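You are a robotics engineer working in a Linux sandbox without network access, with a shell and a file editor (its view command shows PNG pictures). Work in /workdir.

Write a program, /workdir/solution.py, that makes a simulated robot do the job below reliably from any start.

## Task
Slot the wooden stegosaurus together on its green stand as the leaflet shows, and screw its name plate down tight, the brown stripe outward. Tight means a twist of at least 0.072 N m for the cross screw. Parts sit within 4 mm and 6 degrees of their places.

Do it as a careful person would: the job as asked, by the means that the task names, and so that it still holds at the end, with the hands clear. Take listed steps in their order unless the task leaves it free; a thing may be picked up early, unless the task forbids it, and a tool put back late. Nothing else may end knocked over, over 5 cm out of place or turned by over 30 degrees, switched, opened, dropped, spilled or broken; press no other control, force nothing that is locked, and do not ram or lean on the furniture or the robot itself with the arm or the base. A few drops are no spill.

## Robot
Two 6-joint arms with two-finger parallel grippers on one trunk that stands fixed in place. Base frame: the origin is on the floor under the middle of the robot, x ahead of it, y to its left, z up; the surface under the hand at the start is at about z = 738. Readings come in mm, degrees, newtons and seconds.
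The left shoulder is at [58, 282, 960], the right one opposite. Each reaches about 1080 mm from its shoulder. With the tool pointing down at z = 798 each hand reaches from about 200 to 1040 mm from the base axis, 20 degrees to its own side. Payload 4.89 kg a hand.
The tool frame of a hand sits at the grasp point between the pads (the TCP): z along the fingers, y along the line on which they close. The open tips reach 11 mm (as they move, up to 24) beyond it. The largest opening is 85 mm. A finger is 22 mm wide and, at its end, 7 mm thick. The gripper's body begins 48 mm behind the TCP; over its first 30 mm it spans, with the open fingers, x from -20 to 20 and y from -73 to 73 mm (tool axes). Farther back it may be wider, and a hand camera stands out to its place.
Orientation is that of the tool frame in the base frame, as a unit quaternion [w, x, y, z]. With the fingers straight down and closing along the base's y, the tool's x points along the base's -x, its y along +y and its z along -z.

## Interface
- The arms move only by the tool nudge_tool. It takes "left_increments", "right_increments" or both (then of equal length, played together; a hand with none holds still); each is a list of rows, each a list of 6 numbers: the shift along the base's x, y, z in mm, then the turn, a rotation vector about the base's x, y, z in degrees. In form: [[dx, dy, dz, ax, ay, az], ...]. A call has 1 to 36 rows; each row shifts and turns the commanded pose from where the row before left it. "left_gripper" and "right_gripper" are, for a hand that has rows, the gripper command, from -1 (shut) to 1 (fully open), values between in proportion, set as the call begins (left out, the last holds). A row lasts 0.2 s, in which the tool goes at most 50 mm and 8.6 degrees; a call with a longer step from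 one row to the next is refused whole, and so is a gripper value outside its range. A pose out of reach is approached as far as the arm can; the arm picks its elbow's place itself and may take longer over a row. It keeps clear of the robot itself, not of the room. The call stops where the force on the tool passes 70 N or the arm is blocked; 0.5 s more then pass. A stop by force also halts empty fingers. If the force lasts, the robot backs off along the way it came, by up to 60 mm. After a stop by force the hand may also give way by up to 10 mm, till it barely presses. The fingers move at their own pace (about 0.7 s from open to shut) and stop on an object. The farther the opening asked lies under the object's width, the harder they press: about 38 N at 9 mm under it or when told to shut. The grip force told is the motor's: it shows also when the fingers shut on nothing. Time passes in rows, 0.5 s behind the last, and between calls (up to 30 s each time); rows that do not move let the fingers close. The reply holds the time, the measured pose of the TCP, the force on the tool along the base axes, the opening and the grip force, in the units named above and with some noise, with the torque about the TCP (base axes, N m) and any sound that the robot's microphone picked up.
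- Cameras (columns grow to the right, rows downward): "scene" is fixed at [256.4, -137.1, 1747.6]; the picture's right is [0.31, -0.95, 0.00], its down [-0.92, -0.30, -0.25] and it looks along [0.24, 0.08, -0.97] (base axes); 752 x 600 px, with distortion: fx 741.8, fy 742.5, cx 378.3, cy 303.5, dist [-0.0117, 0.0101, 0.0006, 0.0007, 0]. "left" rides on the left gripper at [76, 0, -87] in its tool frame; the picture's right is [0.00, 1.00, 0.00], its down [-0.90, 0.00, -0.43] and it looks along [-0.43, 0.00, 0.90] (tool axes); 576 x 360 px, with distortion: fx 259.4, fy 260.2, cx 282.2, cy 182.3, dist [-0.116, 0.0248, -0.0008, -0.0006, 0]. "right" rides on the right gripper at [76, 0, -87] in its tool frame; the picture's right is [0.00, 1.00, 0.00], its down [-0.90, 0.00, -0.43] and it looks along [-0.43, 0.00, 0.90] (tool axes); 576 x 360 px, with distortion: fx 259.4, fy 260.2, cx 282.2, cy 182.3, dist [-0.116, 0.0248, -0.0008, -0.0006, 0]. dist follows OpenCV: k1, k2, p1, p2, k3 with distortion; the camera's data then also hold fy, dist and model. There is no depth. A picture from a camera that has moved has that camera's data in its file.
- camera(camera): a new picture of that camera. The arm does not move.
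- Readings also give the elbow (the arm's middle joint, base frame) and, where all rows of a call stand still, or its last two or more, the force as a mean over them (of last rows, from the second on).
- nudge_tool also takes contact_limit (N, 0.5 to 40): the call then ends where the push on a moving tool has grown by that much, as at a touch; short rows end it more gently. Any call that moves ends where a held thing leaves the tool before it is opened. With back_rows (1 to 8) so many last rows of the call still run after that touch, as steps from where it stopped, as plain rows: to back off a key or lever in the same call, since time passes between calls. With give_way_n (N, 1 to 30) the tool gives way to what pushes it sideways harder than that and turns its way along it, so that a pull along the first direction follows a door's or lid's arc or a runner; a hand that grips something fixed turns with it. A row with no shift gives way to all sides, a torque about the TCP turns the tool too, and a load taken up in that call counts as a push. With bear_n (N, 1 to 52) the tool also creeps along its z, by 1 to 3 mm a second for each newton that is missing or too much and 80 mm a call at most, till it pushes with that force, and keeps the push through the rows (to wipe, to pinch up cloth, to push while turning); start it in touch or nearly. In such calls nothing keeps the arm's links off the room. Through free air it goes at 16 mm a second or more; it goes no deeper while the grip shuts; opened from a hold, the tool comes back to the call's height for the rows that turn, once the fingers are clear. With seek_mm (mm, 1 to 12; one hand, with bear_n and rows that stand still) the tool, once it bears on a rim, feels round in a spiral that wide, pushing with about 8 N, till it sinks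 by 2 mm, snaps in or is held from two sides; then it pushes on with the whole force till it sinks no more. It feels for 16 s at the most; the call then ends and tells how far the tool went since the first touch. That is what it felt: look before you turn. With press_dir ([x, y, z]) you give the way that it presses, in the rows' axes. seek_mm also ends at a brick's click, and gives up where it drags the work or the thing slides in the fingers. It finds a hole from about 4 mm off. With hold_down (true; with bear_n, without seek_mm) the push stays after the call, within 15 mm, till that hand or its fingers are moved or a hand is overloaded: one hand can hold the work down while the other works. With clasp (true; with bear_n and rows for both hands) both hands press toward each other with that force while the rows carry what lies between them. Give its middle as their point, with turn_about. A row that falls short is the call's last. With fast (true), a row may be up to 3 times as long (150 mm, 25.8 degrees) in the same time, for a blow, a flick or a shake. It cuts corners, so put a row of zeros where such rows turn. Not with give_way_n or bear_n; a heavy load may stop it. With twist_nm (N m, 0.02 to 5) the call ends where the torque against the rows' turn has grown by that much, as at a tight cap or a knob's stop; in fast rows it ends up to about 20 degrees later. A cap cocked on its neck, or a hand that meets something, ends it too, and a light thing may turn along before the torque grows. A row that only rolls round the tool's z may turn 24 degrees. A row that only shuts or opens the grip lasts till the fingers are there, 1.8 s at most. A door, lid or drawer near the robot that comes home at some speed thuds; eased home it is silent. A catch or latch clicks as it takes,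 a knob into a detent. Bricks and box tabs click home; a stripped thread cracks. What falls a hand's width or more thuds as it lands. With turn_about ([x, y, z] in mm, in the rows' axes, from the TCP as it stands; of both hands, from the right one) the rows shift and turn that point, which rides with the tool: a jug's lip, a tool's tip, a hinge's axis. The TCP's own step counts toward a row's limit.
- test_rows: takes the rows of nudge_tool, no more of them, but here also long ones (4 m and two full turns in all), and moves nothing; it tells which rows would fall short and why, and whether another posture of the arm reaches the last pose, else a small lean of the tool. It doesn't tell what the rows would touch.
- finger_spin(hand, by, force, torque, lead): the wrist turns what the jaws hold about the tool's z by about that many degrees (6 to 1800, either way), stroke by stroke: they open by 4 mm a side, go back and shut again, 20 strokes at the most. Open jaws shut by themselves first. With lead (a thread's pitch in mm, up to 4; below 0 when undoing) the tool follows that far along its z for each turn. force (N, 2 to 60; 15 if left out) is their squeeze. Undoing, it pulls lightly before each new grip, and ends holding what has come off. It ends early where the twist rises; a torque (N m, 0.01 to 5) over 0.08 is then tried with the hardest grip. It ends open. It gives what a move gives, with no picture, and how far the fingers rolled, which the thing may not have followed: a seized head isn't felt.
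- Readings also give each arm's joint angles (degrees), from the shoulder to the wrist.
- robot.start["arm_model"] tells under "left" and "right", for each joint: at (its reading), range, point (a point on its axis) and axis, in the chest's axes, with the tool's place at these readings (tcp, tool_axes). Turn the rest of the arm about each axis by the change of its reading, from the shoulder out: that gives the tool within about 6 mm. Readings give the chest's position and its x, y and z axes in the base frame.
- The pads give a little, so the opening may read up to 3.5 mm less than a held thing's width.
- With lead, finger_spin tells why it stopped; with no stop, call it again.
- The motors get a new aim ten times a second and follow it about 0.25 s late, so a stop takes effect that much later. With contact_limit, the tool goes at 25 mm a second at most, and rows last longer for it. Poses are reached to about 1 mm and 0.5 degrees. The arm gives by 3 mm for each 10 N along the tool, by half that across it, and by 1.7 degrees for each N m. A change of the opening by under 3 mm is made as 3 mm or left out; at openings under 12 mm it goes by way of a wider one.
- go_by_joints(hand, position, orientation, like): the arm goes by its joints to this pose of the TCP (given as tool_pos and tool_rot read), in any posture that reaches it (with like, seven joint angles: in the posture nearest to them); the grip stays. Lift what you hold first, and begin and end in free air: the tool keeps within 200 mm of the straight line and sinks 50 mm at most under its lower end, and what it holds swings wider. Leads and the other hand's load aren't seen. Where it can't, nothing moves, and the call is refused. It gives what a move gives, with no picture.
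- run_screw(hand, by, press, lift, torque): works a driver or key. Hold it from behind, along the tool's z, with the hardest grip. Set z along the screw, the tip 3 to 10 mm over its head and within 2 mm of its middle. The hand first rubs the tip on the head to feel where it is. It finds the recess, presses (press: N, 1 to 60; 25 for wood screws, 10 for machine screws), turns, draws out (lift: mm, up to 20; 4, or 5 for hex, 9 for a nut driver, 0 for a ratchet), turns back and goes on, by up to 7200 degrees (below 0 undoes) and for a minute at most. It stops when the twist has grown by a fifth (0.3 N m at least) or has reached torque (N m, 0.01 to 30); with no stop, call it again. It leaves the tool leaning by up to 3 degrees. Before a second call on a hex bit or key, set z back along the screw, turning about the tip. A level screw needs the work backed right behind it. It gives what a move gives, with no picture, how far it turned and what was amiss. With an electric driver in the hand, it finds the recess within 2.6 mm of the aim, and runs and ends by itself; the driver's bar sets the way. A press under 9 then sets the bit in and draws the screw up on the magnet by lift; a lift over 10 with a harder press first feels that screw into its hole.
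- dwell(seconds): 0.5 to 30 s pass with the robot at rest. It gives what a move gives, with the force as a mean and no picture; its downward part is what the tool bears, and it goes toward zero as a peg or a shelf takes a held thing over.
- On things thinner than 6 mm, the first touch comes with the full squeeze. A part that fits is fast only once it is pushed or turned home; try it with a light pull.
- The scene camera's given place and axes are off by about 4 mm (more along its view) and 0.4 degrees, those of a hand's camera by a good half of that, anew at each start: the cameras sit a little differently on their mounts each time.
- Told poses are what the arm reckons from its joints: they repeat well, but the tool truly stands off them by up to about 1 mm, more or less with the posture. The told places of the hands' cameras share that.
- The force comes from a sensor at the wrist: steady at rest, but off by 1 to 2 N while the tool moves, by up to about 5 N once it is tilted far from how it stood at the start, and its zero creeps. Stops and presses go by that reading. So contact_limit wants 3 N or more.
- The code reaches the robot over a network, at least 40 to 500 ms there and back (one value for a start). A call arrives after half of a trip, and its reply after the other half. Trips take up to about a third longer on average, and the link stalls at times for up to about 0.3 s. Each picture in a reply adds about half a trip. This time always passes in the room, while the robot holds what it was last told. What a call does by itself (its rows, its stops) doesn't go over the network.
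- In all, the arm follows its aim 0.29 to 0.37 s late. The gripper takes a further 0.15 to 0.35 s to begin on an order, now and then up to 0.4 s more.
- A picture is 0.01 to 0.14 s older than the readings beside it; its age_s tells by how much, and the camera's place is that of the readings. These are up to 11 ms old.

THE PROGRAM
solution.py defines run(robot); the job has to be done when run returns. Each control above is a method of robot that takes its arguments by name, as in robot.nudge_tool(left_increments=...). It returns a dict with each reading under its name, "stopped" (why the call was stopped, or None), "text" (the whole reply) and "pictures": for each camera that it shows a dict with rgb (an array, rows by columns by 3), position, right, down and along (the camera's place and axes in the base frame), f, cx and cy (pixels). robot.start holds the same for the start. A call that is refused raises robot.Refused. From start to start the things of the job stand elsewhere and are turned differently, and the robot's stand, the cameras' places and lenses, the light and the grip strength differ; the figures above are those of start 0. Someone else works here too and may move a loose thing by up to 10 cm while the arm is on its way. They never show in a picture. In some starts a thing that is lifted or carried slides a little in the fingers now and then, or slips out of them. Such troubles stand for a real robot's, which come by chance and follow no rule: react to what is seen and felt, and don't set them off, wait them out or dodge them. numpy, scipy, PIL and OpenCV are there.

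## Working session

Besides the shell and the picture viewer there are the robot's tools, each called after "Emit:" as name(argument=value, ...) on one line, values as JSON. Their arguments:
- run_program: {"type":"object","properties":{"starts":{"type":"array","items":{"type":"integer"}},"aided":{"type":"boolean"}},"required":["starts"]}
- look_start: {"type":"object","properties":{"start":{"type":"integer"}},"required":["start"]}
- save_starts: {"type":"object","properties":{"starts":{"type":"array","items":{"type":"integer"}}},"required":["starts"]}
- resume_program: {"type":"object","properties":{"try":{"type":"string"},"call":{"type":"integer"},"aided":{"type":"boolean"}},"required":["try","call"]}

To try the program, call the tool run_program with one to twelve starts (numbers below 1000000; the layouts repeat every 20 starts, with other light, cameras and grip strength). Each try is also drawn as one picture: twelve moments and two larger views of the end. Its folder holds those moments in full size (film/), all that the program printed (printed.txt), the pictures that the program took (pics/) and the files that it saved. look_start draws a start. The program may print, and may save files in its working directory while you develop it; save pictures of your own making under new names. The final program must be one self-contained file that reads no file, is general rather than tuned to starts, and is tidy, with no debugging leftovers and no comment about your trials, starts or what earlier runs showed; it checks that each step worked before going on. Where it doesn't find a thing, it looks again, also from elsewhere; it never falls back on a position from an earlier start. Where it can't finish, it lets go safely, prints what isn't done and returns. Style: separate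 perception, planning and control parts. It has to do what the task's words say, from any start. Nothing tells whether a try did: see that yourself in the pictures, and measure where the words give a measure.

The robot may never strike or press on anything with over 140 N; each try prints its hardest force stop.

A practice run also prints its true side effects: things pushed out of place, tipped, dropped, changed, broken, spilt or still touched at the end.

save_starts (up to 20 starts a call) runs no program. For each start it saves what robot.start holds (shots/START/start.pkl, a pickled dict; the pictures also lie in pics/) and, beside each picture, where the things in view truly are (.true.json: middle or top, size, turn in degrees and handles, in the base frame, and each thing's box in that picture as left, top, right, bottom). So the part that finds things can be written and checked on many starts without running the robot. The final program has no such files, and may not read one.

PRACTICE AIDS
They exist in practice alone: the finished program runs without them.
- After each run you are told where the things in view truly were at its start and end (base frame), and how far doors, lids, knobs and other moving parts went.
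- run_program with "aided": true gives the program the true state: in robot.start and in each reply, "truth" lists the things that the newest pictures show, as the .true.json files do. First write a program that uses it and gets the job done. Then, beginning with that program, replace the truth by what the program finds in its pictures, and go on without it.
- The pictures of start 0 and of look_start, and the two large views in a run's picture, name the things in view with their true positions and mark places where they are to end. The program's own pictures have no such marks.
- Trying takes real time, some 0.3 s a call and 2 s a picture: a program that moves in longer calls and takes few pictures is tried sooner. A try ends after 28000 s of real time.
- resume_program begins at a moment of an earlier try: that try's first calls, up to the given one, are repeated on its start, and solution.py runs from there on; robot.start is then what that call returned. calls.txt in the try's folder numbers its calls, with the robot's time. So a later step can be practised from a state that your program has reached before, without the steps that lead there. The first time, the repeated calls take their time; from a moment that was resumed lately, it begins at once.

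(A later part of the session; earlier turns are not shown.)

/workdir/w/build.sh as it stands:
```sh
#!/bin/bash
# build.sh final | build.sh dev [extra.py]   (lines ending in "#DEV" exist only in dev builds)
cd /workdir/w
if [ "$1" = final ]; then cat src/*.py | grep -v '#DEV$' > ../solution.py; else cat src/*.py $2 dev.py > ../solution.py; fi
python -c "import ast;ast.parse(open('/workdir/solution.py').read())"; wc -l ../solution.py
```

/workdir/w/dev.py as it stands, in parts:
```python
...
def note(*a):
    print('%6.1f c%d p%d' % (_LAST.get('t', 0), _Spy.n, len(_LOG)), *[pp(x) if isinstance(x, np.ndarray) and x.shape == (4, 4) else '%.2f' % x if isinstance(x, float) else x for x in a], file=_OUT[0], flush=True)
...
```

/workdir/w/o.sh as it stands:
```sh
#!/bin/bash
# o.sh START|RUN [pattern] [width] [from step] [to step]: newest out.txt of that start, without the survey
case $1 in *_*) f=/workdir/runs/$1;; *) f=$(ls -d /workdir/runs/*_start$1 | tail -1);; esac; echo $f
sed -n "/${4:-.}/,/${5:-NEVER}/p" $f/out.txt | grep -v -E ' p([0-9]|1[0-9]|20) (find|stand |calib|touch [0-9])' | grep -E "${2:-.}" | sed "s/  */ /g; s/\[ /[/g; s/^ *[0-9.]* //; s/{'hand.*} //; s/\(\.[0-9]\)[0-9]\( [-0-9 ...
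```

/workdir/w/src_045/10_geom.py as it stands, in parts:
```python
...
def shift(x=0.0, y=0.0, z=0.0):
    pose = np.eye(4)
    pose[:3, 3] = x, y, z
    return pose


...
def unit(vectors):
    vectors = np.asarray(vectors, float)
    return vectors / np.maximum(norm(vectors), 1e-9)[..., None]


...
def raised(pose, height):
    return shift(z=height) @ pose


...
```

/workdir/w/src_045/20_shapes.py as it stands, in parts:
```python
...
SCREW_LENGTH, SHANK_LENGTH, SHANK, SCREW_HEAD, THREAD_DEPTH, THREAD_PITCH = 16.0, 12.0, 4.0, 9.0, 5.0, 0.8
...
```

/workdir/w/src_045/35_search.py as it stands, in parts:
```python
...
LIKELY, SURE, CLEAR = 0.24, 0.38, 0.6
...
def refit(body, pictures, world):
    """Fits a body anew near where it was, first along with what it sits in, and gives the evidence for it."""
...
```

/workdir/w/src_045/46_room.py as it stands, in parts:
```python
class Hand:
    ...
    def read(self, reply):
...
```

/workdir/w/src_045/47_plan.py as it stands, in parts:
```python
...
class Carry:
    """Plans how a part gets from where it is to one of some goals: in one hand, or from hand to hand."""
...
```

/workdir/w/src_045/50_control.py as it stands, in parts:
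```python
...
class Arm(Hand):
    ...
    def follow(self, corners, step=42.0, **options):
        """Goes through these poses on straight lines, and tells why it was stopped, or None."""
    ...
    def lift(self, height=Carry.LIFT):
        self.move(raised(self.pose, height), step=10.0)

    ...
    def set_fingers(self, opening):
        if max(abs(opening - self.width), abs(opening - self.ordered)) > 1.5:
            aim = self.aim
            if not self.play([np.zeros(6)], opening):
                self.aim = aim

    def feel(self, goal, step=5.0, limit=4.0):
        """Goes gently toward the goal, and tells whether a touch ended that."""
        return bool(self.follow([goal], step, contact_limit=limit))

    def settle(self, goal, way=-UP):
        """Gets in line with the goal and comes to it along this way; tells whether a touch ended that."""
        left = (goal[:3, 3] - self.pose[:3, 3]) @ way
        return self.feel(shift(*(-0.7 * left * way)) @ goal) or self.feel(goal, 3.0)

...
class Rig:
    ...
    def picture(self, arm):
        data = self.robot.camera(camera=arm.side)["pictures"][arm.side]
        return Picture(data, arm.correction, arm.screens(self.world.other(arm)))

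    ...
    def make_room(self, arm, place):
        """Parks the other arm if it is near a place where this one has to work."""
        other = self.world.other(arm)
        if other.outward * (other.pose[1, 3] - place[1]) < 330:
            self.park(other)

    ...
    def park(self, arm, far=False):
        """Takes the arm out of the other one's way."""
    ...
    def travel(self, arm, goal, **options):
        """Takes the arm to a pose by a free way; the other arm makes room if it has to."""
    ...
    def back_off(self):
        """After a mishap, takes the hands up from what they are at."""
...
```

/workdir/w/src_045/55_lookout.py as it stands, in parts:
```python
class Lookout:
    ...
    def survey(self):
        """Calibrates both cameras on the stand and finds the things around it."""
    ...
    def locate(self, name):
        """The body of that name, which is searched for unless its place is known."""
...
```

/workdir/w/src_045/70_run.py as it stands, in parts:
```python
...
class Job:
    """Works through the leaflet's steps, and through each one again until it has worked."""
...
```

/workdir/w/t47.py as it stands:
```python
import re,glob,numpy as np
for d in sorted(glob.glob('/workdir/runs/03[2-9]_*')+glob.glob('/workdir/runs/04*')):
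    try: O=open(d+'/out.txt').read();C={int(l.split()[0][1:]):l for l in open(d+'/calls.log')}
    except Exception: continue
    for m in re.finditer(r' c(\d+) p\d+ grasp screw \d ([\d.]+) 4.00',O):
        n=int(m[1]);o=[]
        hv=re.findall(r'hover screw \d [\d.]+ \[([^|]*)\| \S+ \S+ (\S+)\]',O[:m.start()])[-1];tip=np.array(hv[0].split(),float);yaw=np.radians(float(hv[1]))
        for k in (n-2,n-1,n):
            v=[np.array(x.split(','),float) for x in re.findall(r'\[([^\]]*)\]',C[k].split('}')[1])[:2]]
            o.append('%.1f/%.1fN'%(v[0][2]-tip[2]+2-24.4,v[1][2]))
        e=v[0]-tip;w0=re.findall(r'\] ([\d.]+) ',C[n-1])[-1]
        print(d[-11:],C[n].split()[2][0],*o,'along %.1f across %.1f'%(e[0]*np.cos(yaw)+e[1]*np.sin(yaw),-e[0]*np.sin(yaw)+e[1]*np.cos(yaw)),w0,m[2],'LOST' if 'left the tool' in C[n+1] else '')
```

```bash
cd /workdir/w; python t47.py | tail -75; grep -n "def finger_reach" -A6 src/*.py
```

```text
/032_start6 r 0.6/0.1N 0.6/0.4N 1.0/0.5N along 4.1 across -0.5 17.3 4.00 
/032_start6 r 0.4/0.0N 1.5/-0.1N 1.5/-0.2N along 3.5 across -0.1 16.7 4.00 
035_start44 r 0.6/0.5N 1.4/-0.4N 1.6/0.1N along 3.7 across -0.5 16.8 4.00 
035_start44 r 0.8/0.8N 1.7/0.2N 1.6/0.3N along 3.2 across 0.7 16.8 3.60 
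035_start45 l 1.1/1.3N 1.9/0.3N 1.8/0.6N along 3.6 across 0.3 16.7 3.70 
035_start45 l 1.1/1.1N 2.1/0.1N 2.1/-0.4N along 3.5 across -0.3 16.7 4.00 
035_start50 l 0.7/1.1N 1.8/0.0N 2.0/2.7N along 3.5 across 0.2 17.2 4.00 
035_start50 r 0.4/0.9N 1.5/0.2N 1.6/0.5N along 3.4 across 0.1 16.8 3.60 
039_start60 r 0.5/1.5N 0.5/1.2N 0.6/1.2N along 3.6 across 0.5 16.9 3.90 
039_start60 r 0.7/0.8N 1.3/0.5N 1.2/0.4N along 3.1 across 1.0 16.9 3.90 
039_start60 l 0.3/-0.9N 1.6/-0.5N 1.6/-0.3N along 3.1 across 0.4 17.2 3.90 
039_start61 r 0.6/1.3N 0.6/1.0N 0.8/0.8N along 3.4 across 0.6 16.8 4.10 
039_start61 r 0.4/1.4N 1.6/1.1N 1.6/0.8N along 3.6 across 0.4 16.8 4.10 
039_start62 r 0.8/0.3N 1.8/-0.2N 1.9/0.1N along 3.6 across -0.8 17.3 4.10 
039_start62 l 0.6/-0.1N 0.6/-0.2N 0.6/-0.3N along 4.0 across -0.3 16.7 4.10 
039_start63 r 0.7/0.5N 0.9/-0.2N 0.9/-0.2N along 3.8 across 0.5 17.3 4.10 
039_start63 r 0.8/0.1N 2.1/0.0N 1.9/0.1N along 4.4 across -0.7 16.7 4.10 
039_start64 r 0.5/1.6N 0.6/1.6N 0.6/1.0N along 3.8 across -0.4 16.8 3.60 
039_start64 r 0.6/0.9N 0.6/0.3N 0.6/0.6N along 4.2 across -0.1 16.8 3.60 
040_start61 r 0.3/1.0N 1.4/0.7N 1.6/0.7N along 3.8 across -0.1 17.6 4.10 
040_start61 r 0.2/1.1N 1.2/0.8N 1.2/1.0N along 3.8 across -0.6 16.8 3.60 
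040_start62 r 0.9/1.0N 1.6/0.3N 1.6/0.3N along 3.3 across 0.3 16.3 4.10 
040_start62 l 0.8/0.9N 1.8/0.1N 1.5/-0.1N along 3.7 across -0.3 16.7 4.10 
040_start62 l 0.7/0.1N 0.7/0.0N 0.7/0.1N along 3.8 across 0.3 16.7 4.10 
040_start65 l 0.7/0.7N 0.8/0.3N 1.7/0.5N along 3.7 across 0.2 17.2 3.90 
040_start65 l 0.9/-0.4N 2.0/-0.3N 1.9/-0.8N along 3.3 across 0.6 16.8 3.90 
040_start67 l 0.2/-0.3N 1.4/0.0N 4.3/4.8N along 3.9 across -0.1 16.8 0.00 LOST
040_start67 l 0.3/0.3N 1.4/0.2N 1.6/0.7N along 3.7 across -1.1 16.8 4.10 
040_start67 r 0.7/1.0N 1.6/0.4N 1.3/0.3N along 3.9 across 0.0 16.4 4.10 
040_start68 l 1.4/-0.1N 1.4/-0.3N 1.4/0.1N along 3.6 across -0.1 17.3 4.00 
040_start68 l 1.4/0.4N 1.4/0.5N 2.3/2.0N along 3.3 across 0.7 16.7 4.00 
040_start69 l 1.3/1.2N 1.2/1.1N 1.2/0.8N along 3.3 across -0.7 16.8 4.00 
040_start69 l 1.2/1.5N 2.0/0.2N 2.1/0.5N along 3.9 across -0.9 16.8 3.60 
042_start70 l 0.2/1.7N 0.2/1.0N 0.2/0.9N along 3.5 across 0.4 17.5 3.80 
042_start70 r 0.6/1.0N 0.7/0.8N 0.7/0.4N along 3.5 across -0.3 16.4 3.80 
042_start71 r 0.4/0.4N 0.4/0.2N 0.7/-0.1N along 4.0 across -1.1 17.1 4.20 
042_start71 l 0.4/1.4N 0.4/1.5N 0.5/1.5N along 4.0 across -0.4 17.1 3.40 
042_start72 r 0.8/2.1N 0.8/1.3N 0.8/1.4N along 3.6 across -0.4 16.8 4.10 
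042_start72 r 0.6/0.3N 0.6/0.5N 0.7/0.7N along 3.8 across 0.2 16.8 4.10 
042_start82 r 0.5/0.3N 0.6/0.6N 0.6/-0.2N along 3.7 across -0.8 17.2 3.90 LOST
042_start82 l 0.4/-0.4N 0.4/-0.8N 0.4/-0.7N along 3.7 across -0.6 16.4 3.90 LOST
042_start82 r 0.7/0.7N 0.6/0.2N 0.6/0.1N along 3.8 across 0.1 16.8 3.90 
042_start82 l 0.5/-1.1N 0.5/-1.3N 0.4/-1.1N along 4.1 across -1.0 16.8 3.90 
042_start87 r 0.8/0.2N 0.8/0.1N 1.6/2.5N along 3.3 across 0.6 16.6 4.10 
042_start87 r 0.6/0.4N 0.6/0.1N 0.8/0.7N along 4.3 across 0.8 16.6 4.10 
042_start87 l 0.3/-0.1N 0.4/-0.4N 0.3/-0.4N along 4.3 across -0.2 16.6 0.00 
042_start87 r -0.1/0.4N 0.4/-0.3N 0.3/-0.2N along 3.1 across 0.9 16.6 0.00 
042_start87 l 0.2/-0.4N 0.2/-0.6N 0.4/-0.9N along 3.7 across 0.7 16.6 0.00 
44_start107 r 0.6/-0.4N 0.6/-0.6N 0.7/-0.1N along 3.9 across -0.0 16.3 4.00 
44_start107 r 0.7/0.2N 0.7/-0.1N 0.7/0.0N along 3.2 across -0.8 16.8 4.00 
44_start109 l 1.4/1.6N 1.4/1.2N 1.8/2.0N along 4.4 across -0.1 16.7 4.00 
44_start109 l 1.7/1.9N 1.7/1.2N 1.7/1.2N along 3.7 across 0.0 16.7 3.70 
044_start73 r 0.8/0.8N 0.8/0.2N 3.4/4.5N along 3.6 across -0.7 16.7 0.00 LOST
044_start73 r 0.5/0.6N 0.8/-0.1N 0.8/0.8N along 3.2 across 0.5 16.7 4.10 
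044_start73 r 0.9/0.5N 0.9/0.3N 0.9/0.2N along 3.7 across 0.7 16.7 4.10 
044_start74 l 1.0/0.9N 0.8/0.6N 0.6/0.5N along 3.9 across -0.5 16.7 4.00 
044_start74 r 0.6/1.2N 0.7/0.8N 0.8/0.7N along 3.6 across 0.3 16.4 4.00 
044_start75 r 0.4/0.5N 0.5/0.0N 0.5/0.2N along 4.2 across -0.6 17.6 3.60 
044_start75 r 0.5/1.0N 0.4/0.0N 0.5/0.2N along 3.7 across -0.2 16.8 3.90 
044_start76 l 0.9/0.9N 1.0/0.7N 1.0/0.5N along 3.9 across -0.7 16.8 4.10 
044_start76 l 1.0/0.8N 0.9/0.0N 2.2/2.7N along 4.3 across -0.9 16.8 3.50 
45_start107 r 0.6/0.0N 0.6/-1.1N 0.6/-0.9N along 3.7 across -0.5 16.8 4.00 
45_start107 r 0.8/-0.6N 0.8/-0.9N 1.7/2.5N along 3.8 across 0.1 16.8 3.50 LOST
45_start107 l 1.2/0.4N 1.0/0.3N 1.1/0.1N along 3.1 across -0.0 16.8 4.00 
045_start66 r 0.7/0.7N 0.7/0.7N 0.8/0.8N along 3.9 across -1.0 16.3 4.10 
045_start66 l 0.3/0.3N 0.3/0.0N 2.6/5.4N along 4.1 across -0.7 16.8 3.20 LOST
045_start66 l 0.5/-0.8N 0.5/-0.8N 4.1/9.2N along 3.9 across -0.2 16.8 0.00 LOST
045_start66 r 0.8/0.9N 0.8/0.7N 2.9/4.8N along 3.4 across -0.3 16.8 3.20 LOST
045_start66 r 0.6/1.0N 0.7/0.8N 0.7/0.8N along 3.8 across 1.0 16.8 4.10 
045_start77 r 0.8/0.4N 0.8/0.2N 0.7/0.0N along 4.0 across -0.4 17.7 4.10 
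045_start77 r 0.8/0.3N 1.0/0.0N 1.0/0.4N along 3.5 across -0.6 16.7 4.10 
045_start78 r 0.6/0.5N 0.7/0.3N 1.6/3.2N along 3.9 across -0.1 16.3 4.10 
045_start78 r 0.7/1.4N 1.0/0.9N 1.1/3.8N along 3.4 across -0.1 16.8 4.10 
045_start79 r 0.4/0.4N 0.4/-0.1N 0.7/0.4N along 3.3 across 0.1 17.2 4.10 
045_start79 r 0.6/0.5N 0.6/0.1N 0.6/0.1N along 3.8 across 0.6 16.8 4.10 
src/20_shapes.py:337:def finger_reach(opening):
src/20_shapes.py-338-    """How far the finger tips stand beyond the TCP: they swing forward as they close."""
src/20_shapes.py-339-    return float(np.sqrt(57.5 ** 2 - (opening / 2 - 5.6) ** 2) - 33.0)
src/20_shapes.py-340-
src/20_shapes.py-341-
src/20_shapes.py-342-def bar(start, end, width, depth):
src/20_shapes.py-343-    """A block from one point to another, that wide along x and that deep across."""
```

```bash
cd /workdir/w; cat > x_grip.py <<'EOF'

def run(robot):
    job = Job(robot); rig, w, h = job.rig, job.world, job.handler
    job.lookout.survey()
    rng = np.random.default_rng(0)
    for name in job.SCREWS:
        part = job.lookout.locate(name)
        carry = Carry(w, part, [part.pose], 40)
        opts = sorted([(carry.taking(a, g), i, a, g) for i, (a, g) in enumerate(carry.options) if g.width == SHANK and g.low], key=lambda o: o[:2])
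        if opts[0][0] == np.inf: continue
        _, _, arm, grip = opts[0]
        rig.make_room(arm, part.middle)
        for k in range(25):
            v = "ABCDE"[k % 5]
            try:
                arm.set_fingers(grip.opening)
                rig.travel(arm, raised(part.pose @ grip.tool, 40))
                if refit(part, [rig.picture(arm)], w) < LIKELY:
                    part.lost = True; job.lookout.locate(name)
                    if Carry(w, part, [part.pose], 40).taking(arm, grip) == np.inf: break
                    continue
                tool = part.pose @ grip.tool
                if v == "C": tool = shift(*2 * unit(part.pose[:3, 2] * (1, 1, 0))) @ tool
                if arm.settle(raised(tool, 2.5)): note("early"); arm.lift(); continue
                arm.feel(raised(tool, -3.7), 1.0, 3.0)
                z0 = arm.pose[2, 3]
                if v == "B": arm.follow([raised(arm.aim, -1.5)])
                if v == "D": arm.follow([raised(arm.pose, 1.0)])
                z1, f1 = arm.pose[2, 3], arm.force[2]
                arm.set_fingers(2.5 if v == "E" else 0)
                z2, f2, w2 = arm.pose[2, 3], arm.force[2], arm.width
                low = arm.pose
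                arm.follow([raised(low, 6)], 2.0); w3 = arm.width
                arm.follow([raised(low, z0 + 0.5 - z2)], 2.0)
                note("GRIP", v, arm.side, z1 - z0, f1, z2 - z1, f2, w2, w3)
                arm.set_fingers(grip.opening)
                arm.lift()
            except Trouble as t:
                note("TROUBLE", t); rig.back_off()
        rig.park(arm)
EOF
./build.sh dev x_grip.py; ./o.sh 79 . 170 "STEP fit blue" "STEP fit tail" | awk 'NR<45 || NR%8==0' | head -70
```

```text
3124 ../solution.py
/workdir/runs/045_start79
c485 p143 STEP fit blue rib
c485 p143 plan blue rib left [0.0 3.4 73.0 | 180.0 12.0 90.0] 1.80
c487 p144 hover blue rib 0.76 [801.6 214.1 741.5 | 0.0 0.2 18.7] [-1.9 4.3 -0.0 | 0.0 0.2 -2.7]
c487 p144 TRUTH blue rib [803 213 774] y19 t0 rel[-213. 100. 20.]
c490 p144 grasp blue rib 4.8 5.00 [-0.7 1.1 -0.8]
c496 p146 sighted [-0.1 -1.7 -4.9 | 0.1 0.0 0.0] [0.7 0.6 0.7 0.6 0.4 0.5] [-2.5 0.1 -1.1 | 0.2 -0.0 0.3]
c499 p148 sighted [0.3 0.1 -0.1 | 0.1 -0.0 -0.1] [0.6 0.7 0.7 0.6 0.4 0.5] [-2.6 0.3 -1.0 | 0.6 0.0 0.4]
c503 p149 lined 0 [0.1 -0.1 26.6 | 0.0 0.2 0.1] [0.2 0.2 0.3]
c504 p149 tap [-0.4 0.3 15.0 | 0.0 0.2 0.1] [0.8 -0.1 1.7]
c506 p151 sighted [-0.2 -0.3 0.0 | -0.5 0.1 0.0] [0.6 0.7 0.6 0.5 0.4 0.6 ] [-2.3 0.2 -0.3 | 0.4 0.7 0.3]
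c508 p153 sighted [-0.0 -0.0 0.1 | -0.0 -0.0 0.0] [0.6 0.7 0.6 0.5 0.4 0.6 ] [-2.4 0.4 -0.4 | 0.5 0.7 0.4]
c510 p155 sighted [-0.0 0.1 -0.0 | 0.1 0.0 -0.0] [0.6 0.6 0.6 0.5 0.4 0.5] [-2.4 0.3 -0.3 | 0.4 0.7 0.3]
c511 p155 rub 1 [-0.4 0.2 15.8 | -0.6 1.0 0.2] [0.4 0.1 3.7]
c513 p157 sighted [0.2 -0.2 -0.0 | -0.0 -0.1 -0.0] [0.6 0.6 0.6 0.5 0.4 0.6 ] [-2.5 0.4 -0.4 | 0.3 1.0 0.4]
c514 p157 rub 2 [-1.8 0.2 15.4 | -0.9 1.2 0.1] [0.3 -0.4 5. ]
c516 p159 sighted [-0.1 1.2 -0.1 | 0.3 0.0 0.0] [0.6 0.6 0.7 0.5 0.5 0.6] [-0.8 0.8 1.7 | 0.5 1.6 0.2]
c517 p159 rub 3 [-1.0 0.0 14.0 | -0.3 1.9 0.4] [0.1 0.5 3. ]
c519 p161 sighted [0.0 -0.8 0.1 | -0.1 -0.0 -0.0] [0.6 0.6 0.6 0.5 0.4 0.5] [-0.7 0.1 1.9 | 0.5 2.6 0.5]
c520 p161 rub 4 [-1.2 -0.0 14.9 | -0.4 2.9 0.1] [0.1 0.5 3.3]
c522 p163 sighted [-0.2 -0.0 0.0 | -0.0 0.0 0.0] [0.6 0.6 0.6 0.5 0.4 0.6] [-0.5 0.3 2.2 | 0.4 3.0 0.4]
c523 p163 rub 5 [-2.5 -0.0 14.7 | -0.5 3.4 0.2] [-0.3 0.8 3.6]
c525 p165 sighted [0.1 -0.1 -0.1 | -0.2 -0.0 -0.0] [0.6 0.6 0.6 0.5 0.4 0.6 ] [0.1 -0.0 3.6 | 0.5 4.0 0.6]
c526 p165 rub 6 [-2.2 0.0 14.7 | -0.7 4.3 0.0] [-0.2 0.5 3.8]
c528 p167 sighted [0.1 0.1 -0.0 | -0.0 -0.0 0.0] [0.7 0.6 0.6 0.5 0.4 0.6 ] [0.3 0.1 4.0 | 0.4 4.5 0.5]
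c529 p167 rub 7 [-2.2 -0.1 14.5 | -0.9 4.5 0.1] [-0.7 1.8 3.9]
c531 p169 sighted [0.0 0.0 0.0 | 0.2 -0.0 -0.0] [0.6 0.6 0.6 0.5 0.4 0.5] [0.4 0.2 3.9 | 0.4 4.5 0.6]
c532 p169 rub 8 [-3.2 0.3 14.7 | -0.6 4.5 0.0] [-0.8 2.4 4.1]
c534 p171 sighted [0.1 -0.1 -0.1 | -0.0 -0.0 -0.0] [0.7 0.6 0.6 0.5 0.4 0.5] [0.7 0.3 4.0 | 0.4 4.6 0.4]
c535 p171 rub 7 [-2.4 0.1 14.7 | -0.7 4.7 0.2] [0. 0.6 4.3]
c537 p173 sighted [-0.2 0.0 0.1 | 0.0 -0.0 0.0] [0.7 0.6 0.6 0.5 0.4 0.5] [0.7 0.4 3.9 | 0.4 4.6 0.4]
c538 p173 rub 6 [-2.2 0.2 14.8 | -0.6 4.9 0.2] [0. -0.3 3.8]
c540 p175 sighted [0.1 -0.2 0.0 | -0.0 -0.0 -0.0] [0.7 0.6 0.6 0.5 0.4 0.5] [0.3 0.4 3.9 | 0.3 4.5 0.4]
c541 p175 rub 5 [-1.2 0.3 14.6 | -0.7 4.9 0.1] [0. -0.3 3.7]
c543 p177 sighted [0.0 -0.1 0.0 | -0.0 0.0 -0.0] [0.7 0.6 0.6 0.5 0.4 0.5] [-0.3 0.3 3.6 | 0.4 4.4 0.4]
c544 p177 rub 4 [-1.2 0.1 14.5 | -0.9 4.9 0.1] [0.6 -0.7 4.7]
c546 p179 sighted [-0.2 0.2 0.0 | 0.1 0.0 -0.0] [0.6 0.6 0.6 0.5 0.4 0.5] [-0.6 -0.0 3.8 | 0.4 4.4 0.5]
c547 p179 rub 3 [-0.2 0.3 14.6 | -0.7 4.9 0.0] [0.7 -0.5 4.4]
c549 p181 sighted [-0.4 0.0 -0.0 | -0.2 0.0 0.0] [0.6 0.6 0.6 0.6 0.4 0.6] [-1.3 0.3 2.6 | 0.4 3.5 0.3]
c550 p181 rub 2 [-0.9 0.1 14.3 | -1.0 4.1 0.2] [0.7 -0.3 3.4]
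c552 p183 sighted [-0.0 -0.1 0.4 | 0.0 0.0 -0.0] [0.6 0.6 0.6 0.6 0.4 0.5] [-2.0 0.1 2.1 | 0.3 3.2 0.4]
c553 p183 rub 1 [-0.8 0.4 15.1 | -1.0 3.9 0.1] [0.9 -1.1 3.9]
c555 p185 sighted [0.4 -0.1 -0.4 | -0.0 -0.0 -0.0] [0.5 0.6 0.6 0.6 0.4 0.5] [-1.7 0.0 1.6 | 0.5 2.7 0.5]
c556 p185 rub 0 [0.5 -0.2 14.5 | -0.9 3.4 0.1] [0.8 -1.2 3.8]
c562 p189 rub -2 [-0.0 -0.3 14.0 | -1.1 2.3 0.1] [1.4 -2.6 3.6]
c574 p197 rub -6 [1.0 -0.5 13.7 | -1.5 1.3 0.0] [0.5 -2.5 3.2]
c586 p205 rub -6 [-0.4 -0.5 13.3 | -1.4 0.8 -0.0] [-0.1 -1. 3.2]
c598 p213 rub -2 [-2.2 -0.4 13.1 | -1.6 2.5 -0.0] [-1.4 1.2 3.8]
c611 p221 sidled -1.5 [6, -6] [-2.4 -1.9 13.1 | -0.8 2.9 -0.2] [0.3 0.1 -0.3]
c625 p229 sidled -3.0 [6, -6] [1.0 -4.8 11.5 | -1.1 2.6 -0.3] [0.2 0.1 0.3]
c639 p237 seated blue rib 0.77 [-1.1 -0.0 6.9 | -1.5 1.0 -1.9] backbone 0.50 [-1.9 -0.7 -0.5 | -0.7 0.4 0.2]
```

Emit:
run_program(starts=[66,73,107,78], aided=true)

```text
start 66: the program ran to its end; ended at 962 s after 599 calls; force stops 0; side effects: none; picture: runs/046_start66/film.png
truly, at the start (base frame, mm): dinosaur stand middle [439.0, -73.0, 738.0], turned -86.0 degrees; short leg frame middle [509.0, -323.0, 776.0], turned 6.0 degrees; tall leg frame middle [550.0, 232.0, 785.0], turned 12.0 degrees; red rib middle [461.0, 212.0, 773.0], turned 12.0 degrees; orange rib middle [463.0, -327.0, 783.0], turned 6.0 degrees; yellow rib middle [506.0, 222.0, 779.0], turned 12.0 degrees; blue rib middle [416.0, 202.0, 766.0], turned 12.0 degrees; tail spike piece middle [417.0, -332.0, 758.0], turned 6.0 degrees; dinosaur backbone middle [560.0, -40.0, 782.0], turned -90.0 degrees; dinosaur head middle [408.0, 76.0, 742.0], turned -47.0 degrees; name plate middle [308.0, -11.0, 752.0], turned -92.0 degrees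; cross screw middle [467.0, -234.0, 734.0], turned 23.0 degrees; cross screw middle [536.0, -257.0, 734.0], turned 137.0 degrees; stegosaurus leaflet middle [737.0, -47.0, 863.0], turned -90.0 degrees; slotted stand middle [463.0, -327.0, 737.0], turned -84.0 degrees; red round brick middle [510.0, 402.0, 742.0], turned 90.0 degrees
truly, at the end (base frame, mm): dinosaur stand middle [439.0, -73.0, 738.0], turned -86.0 degrees; short leg frame middle [509.0, -324.0, 776.0], turned 5.0 degrees; tall leg frame middle [550.0, 232.0, 785.0], turned 12.0 degrees; red rib middle [461.0, 212.0, 773.0], turned 12.0 degrees; orange rib middle [463.0, -327.0, 783.0], turned 6.0 degrees; yellow rib middle [506.0, 222.0, 779.0], turned 12.0 degrees; blue rib middle [416.0, 202.0, 766.0], turned 12.0 degrees; tail spike piece middle [418.0, -332.0, 758.0], turned 6.0 degrees; dinosaur backbone middle [560.0, -40.0, 782.0], turned -90.0 degrees; dinosaur head middle [408.0, 76.0, 742.0], turned -47.0 degrees; name plate middle [308.0, -11.0, 752.0], turned -92.0 degrees; cross screw middle [459.0, -236.0, 734.0], turned 40.0 degrees; cross screw middle [524.0, -270.0, 734.0], turned -114.0 degrees; white two-by-three brick middle [427.0, 438.0, 742.0], turned -90.0 degrees; corrugated card middle [450.0, -539.0, 744.0], turned -88.0 degrees; yellow two-by-three building plate middle [426.0, 517.0, 736.0], turned -87.0 degrees

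start 73: the program ran to its end; ended at 1165 s after 593 calls; force stops 0; side effects: none; picture: runs/046_start73/film.png
truly, at the start (base frame, mm): dinosaur stand middle [490.0, -222.0, 739.0], turned -109.0 degrees; short leg frame middle [505.0, -477.0, 777.0], turned -45.0 degrees; tall leg frame middle [576.0, -30.0, 786.0], turned -22.0 degrees; red rib middle [490.0, 4.0, 774.0], turned -22.0 degrees; orange rib middle [472.0, -445.0, 784.0], turned -45.0 degrees; yellow rib middle [533.0, -13.0, 780.0], turned -22.0 degrees; blue rib middle [447.0, 21.0, 767.0], turned -22.0 degrees; tail spike piece middle [440.0, -413.0, 759.0], turned -45.0 degrees; dinosaur backbone middle [612.0, -256.0, 783.0], turned -101.0 degrees; dinosaur head middle [575.0, 129.0, 743.0], turned 24.0 degrees; name plate middle [362.0, -40.0, 753.0], turned -104.0 degrees; cross screw middle [499.0, 81.0, 735.0], turned -1.0 degrees; cross screw middle [698.0, -269.0, 735.0], turned -118.0 degrees; red round brick middle [619.0, 210.0, 743.0], turned 79.0 degrees; backbone rest middle [615.0, -243.0, 762.0], turned -101.0 degrees; white two-by-three brick middle [545.0, 263.0, 743.0], turned -101.0 degrees
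truly, at the end (base frame, mm): dinosaur stand middle [490.0, -222.0, 739.0], turned -109.0 degrees; short leg frame middle [505.0, -477.0, 777.0], turned -45.0 degrees; tall leg frame middle [576.0, -30.0, 786.0], turned -22.0 degrees; red rib middle [490.0, 4.0, 774.0], turned -22.0 degrees; orange rib middle [472.0, -445.0, 784.0], turned -45.0 degrees; yellow rib middle [533.0, -13.0, 780.0], turned -22.0 degrees; blue rib middle [447.0, 21.0, 767.0], turned -22.0 degrees; tail spike piece middle [440.0, -413.0, 759.0], turned -45.0 degrees; dinosaur backbone middle [612.0, -256.0, 783.0], turned -101.0 degrees; dinosaur head middle [575.0, 129.0, 743.0], turned 24.0 degrees; name plate middle [362.0, -40.0, 753.0], turned -104.0 degrees; cross screw middle [499.0, 58.0, 735.0], turned -82.0 degrees; cross screw middle [699.0, -272.0, 735.0], turned -103.0 degrees; slotted stand middle [472.0, -445.0, 738.0], turned -135.0 degrees; stubby screwdriver middle [312.0, -238.0, 784.0], turned 72.0 degrees; yellow two-by-three building plate middle [559.0, 340.0, 737.0], turned -99.0 degrees

start 107: the program ran to its end; ended at 985 s after 609 calls; force stops 2, the hardest at 70 N; side effects: none; picture: runs/046_start107/film.png
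truly, at the start (base frame, mm): dinosaur stand middle [526.0, -180.0, 751.0], turned -102.0 degrees; short leg frame middle [555.0, -441.0, 789.0], turned -44.0 degrees; tall leg frame middle [610.0, -1.0, 797.0], turned -19.0 degrees; red rib middle [523.0, 29.0, 786.0], turned -19.0 degrees; orange rib middle [522.0, -410.0, 796.0], turned -44.0 degrees; yellow rib middle [567.0, 14.0, 791.0], turned -19.0 degrees; blue rib middle [480.0, 44.0, 779.0], turned -19.0 degrees; tail spike piece middle [489.0, -378.0, 771.0], turned -44.0 degrees; dinosaur backbone middle [650.0, -254.0, 795.0], turned -103.0 degrees; dinosaur head middle [443.0, 127.0, 754.0], turned -175.0 degrees; name plate middle [386.0, -144.0, 765.0], turned -106.0 degrees; cross screw middle [375.0, -464.0, 747.0], turned -158.0 degrees; cross screw middle [349.0, -42.0, 746.0], turned -153.0 degrees; stegosaurus leaflet middle [834.0, -351.0, 876.0], turned -88.0 degrees; red round brick middle [610.0, 227.0, 755.0], turned 83.0 degrees; purple two-by-two brick middle [613.0, 289.0, 755.0], turned -93.0 degrees
truly, at the end (base frame, mm): dinosaur stand middle [526.0, -180.0, 751.0], turned -102.0 degrees; short leg frame middle [555.0, -441.0, 789.0], turned -44.0 degrees; tall leg frame middle [610.0, -1.0, 797.0], turned -19.0 degrees; red rib middle [523.0, 29.0, 786.0], turned -19.0 degrees; orange rib middle [522.0, -410.0, 796.0], turned -44.0 degrees; yellow rib middle [567.0, 14.0, 791.0], turned -19.0 degrees; blue rib middle [480.0, 44.0, 779.0], turned -19.0 degrees; tail spike piece middle [489.0, -378.0, 771.0], turned -44.0 degrees; dinosaur backbone middle [650.0, -254.0, 795.0], turned -103.0 degrees; dinosaur head middle [443.0, 127.0, 754.0], turned -175.0 degrees;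 name plate middle [386.0, -144.0, 765.0], turned -106.0 degrees; cross screw middle [385.0, -528.0, 746.0], turned -180.0 degrees; cross screw middle [348.0, -51.0, 746.0], turned -125.0 degrees; stubby screwdriver middle [330.0, -340.0, 795.0], turned 70.0 degrees; slotted stand middle [522.0, -410.0, 750.0], turned -134.0 degrees; pink two-by-three brick middle [473.0, 354.0, 755.0], turned -95.0 degrees

start 78: the program ran to its end; ended at 1031 s after 599 calls; force stops 2, the hardest at 95 N; side effects: none; picture: runs/046_start78/film.png
truly, at the start (base frame, mm): dinosaur stand middle [442.0, -148.0, 754.0], turned -90.0 degrees; short leg frame middle [527.0, -443.0, 792.0], turned -32.0 degrees; tall leg frame middle [463.0, 70.0, 801.0], turned 0.0 degrees; red rib middle [371.0, 70.0, 789.0], turned 0.0 degrees; orange rib middle [488.0, -419.0, 799.0], turned -32.0 degrees; yellow rib middle [417.0, 70.0, 795.0], turned 0.0 degrees; blue rib middle [325.0, 70.0, 782.0], turned 0.0 degrees; tail spike piece middle [448.0, -395.0, 774.0], turned -32.0 degrees; dinosaur backbone middle [581.0, -86.0, 798.0], turned -91.0 degrees; dinosaur head middle [252.0, -47.0, 758.0], turned -14.0 degrees; name plate middle [271.0, -147.0, 768.0], turned -79.0 degrees; cross screw middle [318.0, -57.0, 750.0], turned 99.0 degrees; cross screw middle [364.0, -463.0, 750.0], turned -57.0 degrees; slotted stand middle [488.0, -419.0, 753.0], turned -122.0 degrees; stubby screwdriver middle [309.0, -347.0, 799.0], turned 97.0 degrees; daisy blotter middle [505.0, -643.0, 760.0], turned -88.0 degrees
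truly, at the end (base frame, mm): dinosaur stand middle [442.0, -148.0, 754.0], turned -90.0 degrees; short leg frame middle [527.0, -443.0, 792.0], turned -32.0 degrees; tall leg frame middle [463.0, 70.0, 801.0], turned 0.0 degrees; red rib middle [371.0, 70.0, 789.0], turned 0.0 degrees; orange rib middle [488.0, -419.0, 799.0], turned -32.0 degrees; yellow rib middle [417.0, 70.0, 795.0], turned 0.0 degrees; blue rib middle [325.0, 70.0, 782.0], turned 0.0 degrees; tail spike piece middle [448.0, -395.0, 774.0], turned -32.0 degrees; dinosaur backbone middle [581.0, -86.0, 798.0], turned -91.0 degrees; dinosaur head middle [252.0, -47.0, 758.0], turned -14.0 degrees; name plate middle [271.0, -147.0, 768.0], turned -79.0 degrees; cross screw middle [318.0, -59.0, 750.0], turned -34.0 degrees; cross screw middle [365.0, -472.0, 750.0], turned -7.0 degrees; stubby screwdriver middle [309.0, -347.0, 799.0], turned 97.0 degrees; slotted stand middle [488.0, -419.0, 753.0], turned -122.0 degrees; purple two-by-two brick middle [472.0, 357.0, 758.0], turned -86.0 degrees
```

```bash
cd /workdir/w; python - <<'EOF'
import glob,numpy as np
R={}
for d in sorted(glob.glob('/workdir/runs/046_*')):
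    for l in open(d+'/out.txt'):
        if 'GRIP' in l:
            p=l.split(); v=p[4]; r=list(map(float,p[6:])); R.setdefault(v,[]).append(r)
            if r[2]>0.7 or r[5]<3 or r[3]>8: print(d[-3:],*p[1:2],*p[4:])
        if 'TROUB' in l or 'early' in l or '  >' in l and 'force' in l: print(d[-3:],l.strip()[:200])
for v,r in sorted(R.items()):
    r=np.array(r); print(v,len(r),'lost',(r[:,5]<3).sum(),'rise',(r[:,2]>0.7).sum(),np.median(r,0).round(2))
EOF
```

```text
107 275.8 c141 p36    > nudge_tool {'right_gripper': -1.0} ['stopped in row 1 (right hand): the force on the tool passed its limit at 70 N (the readings are from after the stop); the commanded pose is now
107 499.4 c297 p51    > nudge_tool {'right_gripper': -1.0} ['stopped in row 1 (right hand): the force on the tool passed its limit at 70 N (the readings are from after the stop); the commanded pose is now
107 c356 A left 0.00 0.20 2.10 5.40 3.20 0.00
t66 c372 D left 1.00 -0.70 2.70 4.20 0.00 0.00
t78 c82 B right 0.00 3.10 0.30 6.30 4.10 0.00
t78 806.5 c459 p75    > nudge_tool {'right_gripper': -1.0} ['stopped in row 1 (right hand): the force on the tool passed its limit at 70 N (the readings are from after the stop); the commanded pose is now
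t78 971.9 c563 p85    > nudge_tool {'right_gripper': -1.0} ['stopped in row 1 (right hand): the force on the tool passed its limit at 95 N (the readings are from after the stop); the commanded pose is now
A 39 lost 1 rise 1 [0.  0.3 0.  0.1 4.1 4.1]
B 40 lost 1 rise 0 [ 0.   2.9 -0.1  4.9  4.1  4.1]
C 38 lost 0 rise 0 [0.   0.6  0.   0.25 4.1  4.1 ]
D 40 lost 1 rise 1 [ 1.   -0.15  0.    0.    4.1   4.1 ]
E 39 lost 0 rise 0 [0.  0.4 0.  0.1 4.1 4.1]
```

```bash
cd /workdir/runs; for a in 107:141 107:297 78:459 78:563; do s=${a%:*}; c=${a#*:}; grep -A1 " c$c " 046_start$s/out.txt | grep GRIP; grep -B3 -A2 "^c$c " 046_start$s/calls.log | cut -c1-230; done; grep -l "passed its limit" */out.txt
```

```text
 278.8 c143 p36 GRIP B right 0.00 2.30 0.00 -0.10 4.00 4.00
c138 nudge_tool right {'right_increments': [-0.2, 0.0, -26.8, -0.0, -0.0, 0.0, 10], 'contact_limit': 4.0} [381.6, -536.9, 770.3] [-0.7, 0.2, -1.4] [-0.02, -0.11, 0.01] 16.8 None None
c139 nudge_tool right {'right_increments': [-0.2, -0.0, -6.2, -0.0, -0.0, 0.0, 8], 'contact_limit': 3.0} [381.6, -536.7, 767.2] [-1.8, 1.0, -0.5] [-0.12, -0.26, 0.01] 16.8 stopped in row 5 (right hand): the force on the tool chang
c140 nudge_tool right {'right_increments': [0.0, 0.0, -1.5, 0.0, 0.0, 0.0, 1]} [381.6, -536.6, 767.2] [-2.1, 0.9, 2.3] [-0.08, -0.24, -0.01] 16.8 None None
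c141 nudge_tool right {'right_increments': [0.0, 0.0, 0.0, 0.0, 0.0, 0.0, 1], 'right_gripper': -1.0} [381.0, -537.2, 767.2] [-0.5, -0.1, -0.1] [0.07, -0.07, -0.01] 4.0 stopped in row 1 (right hand): the force on the tool passed it
c142 nudge_tool right {'right_increments': [0.0, 0.0, 6.0, 0.0, 0.0, 0.0, 4]} [380.9, -537.3, 772.4] [0.3, 0.7, -1.3] [-0.1, 0.04, -0.02] 4.0 None None
c143 nudge_tool right {'right_increments': [0.0, 0.0, -5.3, 0.0, 0.0, 0.0, 4]} [381.2, -537.3, 767.9] [-0.7, 0.8, -0.7] [-0.12, -0.11, 0.0] 4.0 None None
 502.4 c299 p51 GRIP B right -0.00 2.60 -0.20 0.00 4.00 4.00
c294 nudge_tool right {'right_increments': [-0.1, -0.1, -25.9, 0.1, -0.1, 0.0, 10], 'contact_limit': 4.0} [383.6, -537.7, 770.3] [-0.4, 0.6, 0.1] [-0.08, -0.06, 0.0] 16.8 None None
c295 nudge_tool right {'right_increments': [-0.1, -0.1, -6.2, 0.1, -0.1, 0.0, 8], 'contact_limit': 3.0} [383.8, -537.4, 767.2] [-0.4, 0.6, -0.4] [-0.09, -0.07, 0.01] 16.8 stopped in row 6 (right hand): the force on the tool change
c296 nudge_tool right {'right_increments': [0.0, 0.0, -1.5, 0.0, 0.0, 0.0, 1]} [383.8, -537.4, 767.2] [-0.8, 0.1, 2.6] [0.0, -0.11, 0.01] 16.8 None None
c297 nudge_tool right {'right_increments': [0.0, 0.0, 0.0, 0.0, 0.0, 0.0, 1], 'right_gripper': -1.0} [384.2, -537.7, 767.0] [-1.3, 0.9, 0.0] [-0.14, -0.2, 0.0] 4.0 stopped in row 1 (right hand): the force on the tool passed its li
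c298 nudge_tool right {'right_increments': [0.0, 0.0, 6.0, 0.0, 0.0, 0.0, 4]} [384.3, -537.8, 773.3] [-1.0, 0.3, -1.1] [-0.04, -0.15, -0.03] 4.0 None None
c299 nudge_tool right {'right_increments': [-0.0, 0.0, -5.4, 0.0, 0.0, 0.0, 4]} [384.3, -537.9, 768.1] [-0.8, 0.0, -0.9] [-0.01, -0.12, 0.0] 4.0 None None
 809.8 c461 p75 GRIP B right 0.00 3.80 -0.00 0.20 4.10 4.10
c456 nudge_tool right {'right_increments': [0.1, -0.1, -26.1, 0.0, -0.0, -0.1, 10], 'contact_limit': 4.0} [370.4, -478.3, 772.8] [0.4, 0.6, 0.8] [-0.1, 0.04, 0.04] 16.8 None None
c457 nudge_tool right {'right_increments': [0.1, -0.1, -6.2, 0.0, -0.0, 0.1, 8], 'contact_limit': 3.0} [370.0, -478.3, 770.1] [0.0, 0.4, 0.9] [-0.06, -0.04, 0.03] 16.8 stopped in row 6 (right hand): the force on the tool changed b
c458 nudge_tool right {'right_increments': [0.0, 0.0, -1.5, 0.0, 0.0, 0.0, 1]} [370.0, -478.2, 770.1] [-0.8, 0.5, 3.8] [-0.01, -0.08, 0.04] 16.8 None None
c459 nudge_tool right {'right_increments': [0.0, 0.0, 0.0, 0.0, 0.0, 0.0, 1], 'right_gripper': -1.0} [370.0, -478.0, 770.1] [-0.5, 0.7, 0.2] [-0.09, -0.08, -0.01] 4.1 stopped in row 1 (right hand): the force on the tool passed its
c460 nudge_tool right {'right_increments': [0.0, 0.0, 6.0, 0.0, 0.0, 0.0, 4]} [370.6, -478.2, 776.2] [0.2, 0.7, -0.1] [-0.11, -0.01, -0.01] 4.1 None None
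c461 nudge_tool right {'right_increments': [-0.1, 0.1, -5.5, -0.0, 0.0, 0.0, 4]} [370.5, -478.3, 770.2] [-0.4, 0.1, 0.2] [-0.01, -0.09, 0.01] 4.1 None None
 975.1 c565 p85 GRIP B right 0.00 3.00 0.20 0.70 4.10 4.10
c560 nudge_tool right {'right_increments': [-0.1, -0.1, -26.3, -0.0, -0.0, -0.0, 10], 'contact_limit': 4.0} [367.8, -482.3, 772.6] [0.0, 0.1, 0.4] [-0.04, 0.02, 0.02] 16.8 None None
c561 nudge_tool right {'right_increments': [-0.1, -0.1, -6.1, -0.0, -0.0, -0.0, 8], 'contact_limit': 3.0} [367.5, -482.4, 770.3] [0.2, 0.2, -0.2] [-0.04, 0.03, 0.0] 16.8 stopped in row 5 (right hand): the force on the tool changed
c562 nudge_tool right {'right_increments': [0.0, 0.0, -1.5, 0.0, 0.0, 0.0, 1]} [367.5, -482.4, 770.3] [-0.1, 0.4, 3.0] [-0.01, 0.04, 0.0] 16.8 None None
c563 nudge_tool right {'right_increments': [0.0, 0.0, 0.0, 0.0, 0.0, 0.0, 1], 'right_gripper': -1.0} [367.6, -482.4, 770.5] [-0.2, 0.4, 0.7] [-0.07, -0.05, 0.02] 4.1 stopped in row 1 (right hand): the force on the tool passed its 
c564 nudge_tool right {'right_increments': [0.0, 0.0, 6.0, 0.0, 0.0, 0.0, 4]} [367.4, -482.2, 775.8] [-0.2, 1.0, -0.2] [-0.17, -0.05, 0.0] 4.1 None None
c565 nudge_tool right {'right_increments': [0.1, -0.1, -5.5, 0.0, 0.0, 0.0, 4]} [367.6, -482.4, 770.7] [-0.4, 0.8, 0.6] [-0.11, -0.05, 0.0] 4.1 None None
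007_start6/out.txt
021_start6/out.txt
040_start67/out.txt
046_start107/out.txt
046_start78/out.txt
```

```bash
cd /workdir/runs; for r in 007_start6 021_start6 040_start67; do grep -B2 "passed its limit" $r/out.txt | cut -c1-260; done; grep -B4 "passed its limit" 040_start67/calls.log | cut -c1-260; python - <<'EOF'
import re,glob,numpy as np
# handovers of screws: the taker's pose relative to the giver at the grasp
for d in sorted(glob.glob('/workdir/runs/04[0-5]*')):
    try: O=open(d+'/out.txt').read()
    except Exception: continue
    print(d[-11:],re.findall(r'grasp screw \d ([\d.]+) 9.00 (\[.*\])',O), len(re.findall("screw . didn't pass",O)))
EOF
```

```text
 [ 0.0000e+00  0.0000e+00  0.0000e+00  1.0000e+00]]
UNREACH [ 54. 100.  -7. -35. 120. -68.]
left 173.6 at [456.6  23.3 948.6] err [  6.6 167.5  47.5] 59.8 F [-3.2, 1.8, -0.2] w 20.0 0.1 ['left hand out of reach, approached as far as the arm can: row 18 (row 18: joint 3 at its end (1 is at the shoulder); short by 14.0 mm and 5.0 degrees)', 'stops so f
UNREACH [ 52.  94.   3. -33. 121. -67.]
left 175.8 at [468.1  -1.4 954.5] err [18.1 92.5 20.7] 46.9 F [-4.3, 4.3, 3.0] w 16.0 0.0 ['left hand out of reach, approached as far as the arm can: row 3 (row 3: joint 3 at its end (1 is at the shoulder); short by 13.0 mm and 6.0 degrees)', 'stops so far: 2,
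 166.3 c3 p0    > nudge_tool {} ['right hand out of reach, approached as far as the arm can: row 5 (row 5: the arm would meet the other arm; short by 4.0 mm and 0.0 degrees)', 'stops so far: 1, the hardest at 77 N', 'stopped in row 5 (right hand): the force on
--
  File "solution.py", line 1603, in move
    raise Trouble(f"the {self.side} arm didn't get there ({stopped or 'it fell short'})")
<run_path>.Trouble: the right arm didn't get there (stopped in row 5 (right hand): the force on the tool passed its limit at 77 N (the readings are from after the stop) (hand on the other arm); the commanded pose is now the measured one)
1432.4 c546 p227    TRUTH oss screw [437 -52 742] y-103 t78 rel[-107. -114.  -13.]; oss screw [349 -42 742] y-153 t78 rel[ -98. -202.  -13.]
1440.2 c549 p227 low 0.21
1443.0 c551 p227    > nudge_tool {'left_gripper': -1.0} ['stops so far: 1, the hardest at 70 N', 'stopped in row 1 (left hand): the force on the tool passed its limit at 70 N (the readings are from after the stop); the commanded pose is now the measured one']
c547 nudge_tool left {'left_increments': [-0.0, -0.3, -10.9, 0.0, 0.0, 0.7, 4], 'contact_limit': 4.0} [426.5, -56.4, 793.8] [-0.7, 0.9, 0.0] [-0.12, -0.07, 0.0] 16.8 None None
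c548 nudge_tool left {'left_increments': [-0.0, -0.1, -27.0, 0.0, 0.0, 0.1, 11], 'contact_limit': 4.0} [426.6, -56.7, 766.3] [-0.8, 1.4, -0.3] [-0.21, -0.09, -0.01] 16.8 None None
c549 nudge_tool left {'left_increments': [-0.1, -0.0, -6.5, 0.0, 0.0, -0.1, 8], 'contact_limit': 3.0} [426.8, -56.7, 762.7] [-0.4, 1.3, -0.3] [-0.19, -0.03, 0.0] 16.8 stopped in row 7 (left hand): the force on the tool changed by as much as was asked; the comm
c550 nudge_tool left {'left_increments': [-0.1, -0.0, 0.9, 0.0, 0.0, -0.1, 1]} [426.8, -56.7, 763.9] [-0.6, 1.2, 0.0] [-0.18, -0.05, -0.01] 16.8 None None
c551 nudge_tool left {'left_increments': [0.0, 0.0, 0.0, 0.0, 0.0, 0.0, 1], 'left_gripper': -1.0} [426.3, -57.3, 766.8] [-0.9, 0.8, 4.8] [-0.07, -0.13, 0.0] 0.0 stopped in row 1 (left hand): the force on the tool passed its limit at 70 N (the readings are from
040_start61 [('8.80', '[0.3 1.5 0.7]'), ('8.80', '[1.2 1.6 0.5]')] 0
040_start62 [('15.30', '[-5.2 -1.3 -3.2]'), ('8.80', '[0.2 0.3 0.2]'), ('9.20', '[-1.4  0.8  0.4]')] 1
040_start65 [('8.70', '[-1.1 -2.3 -1.9]'), ('9.20', '[-1.  -3.  -1.4]')] 0
040_start67 [('8.80', '[-0.1 -2.4  0.4]'), ('9.20', '[-0.6  0.3  0. ]')] 0
040_start68 [('8.70', '[1.8 0.4 0.6]'), ('8.70', '[-2.   0.   0.7]')] 0
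040_start69 [('8.80', '[0.4 0.7 0.7]'), ('14.80', '[-0.7  2.8 -1.1]'), ('8.80', '[-0.9  1.4  0.5]')] 1
042_start70 [('8.80', '[ 0.8 -3.2 -0.3]'), ('9.10', '[-1.7  1.2  0.5]')] 0
042_start71 [('8.70', '[-0.4 -0.5  0.7]'), ('9.10', '[-1.5 -0.3  1.3]')] 0
042_start72 [('9.20', '[ 1.  -0.9 -0.8]'), ('9.20', '[-1.1 -0.1 -1.3]')] 0
042_start82 [('9.00', '[ 2.8 -2.6 -1.3]'), ('9.40', '[ 0.3 -0.1  1. ]')] 0
042_start87 [('9.20', '[-1.6  2.3 -1.8]'), ('15.50', '[-1.4  0.8 -4.9]')] 0
042_start89 [] 0
44_start107 [('8.80', '[1.9 1.1 0.3]'), ('8.80', '[2.3 1.3 0.6]')] 0
44_start109 [('9.30', '[ 0.3  0.6 -1.5]'), ('8.40', '[-2.5  0.8 -1.4]')] 0
044_start73 [('8.90', '[-1.8  0.2 -0.1]'), ('8.90', '[-1.2  0.9 -0.1]')] 0
044_start74 [('8.80', '[ 1.7 -0.9  0.2]'), ('8.80', '[-0.5  2.5  1. ]')] 0
044_start75 [('9.20', '[2.8 0.4 0.5]'), ('8.70', '[3.5 0.3 0.6]')] 0
044_start76 [('9.30', '[ 1.8 -0.6  1.6]'), ('8.70', '[-0.6 -2.2  1.5]')] 0
45_start107 [('9.10', '[-0.5  1.   0.7]'), ('8.80', '[-0.2  0.7 -0.7]')] 0
045_start66 [('8.80', '[-3.1  0.8  0.9]'), ('8.80', '[-3.1  1.1  0.5]')] 0
045_start77 [('9.20', '[-2.9 -0.6  0.1]'), ('8.80', '[-3.8  0.3 -0.1]')] 0
045_start78 [('8.90', '[-0.7  0.8  2.7]'), ('8.90', '[0.4 0.4 2.8]')] 0
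045_start79 [('9.20', '[0.2 3.  1.1]'), ('8.80', '[ 0.9  1.4 -0.2]')] 0
045_start89 [] 0
```

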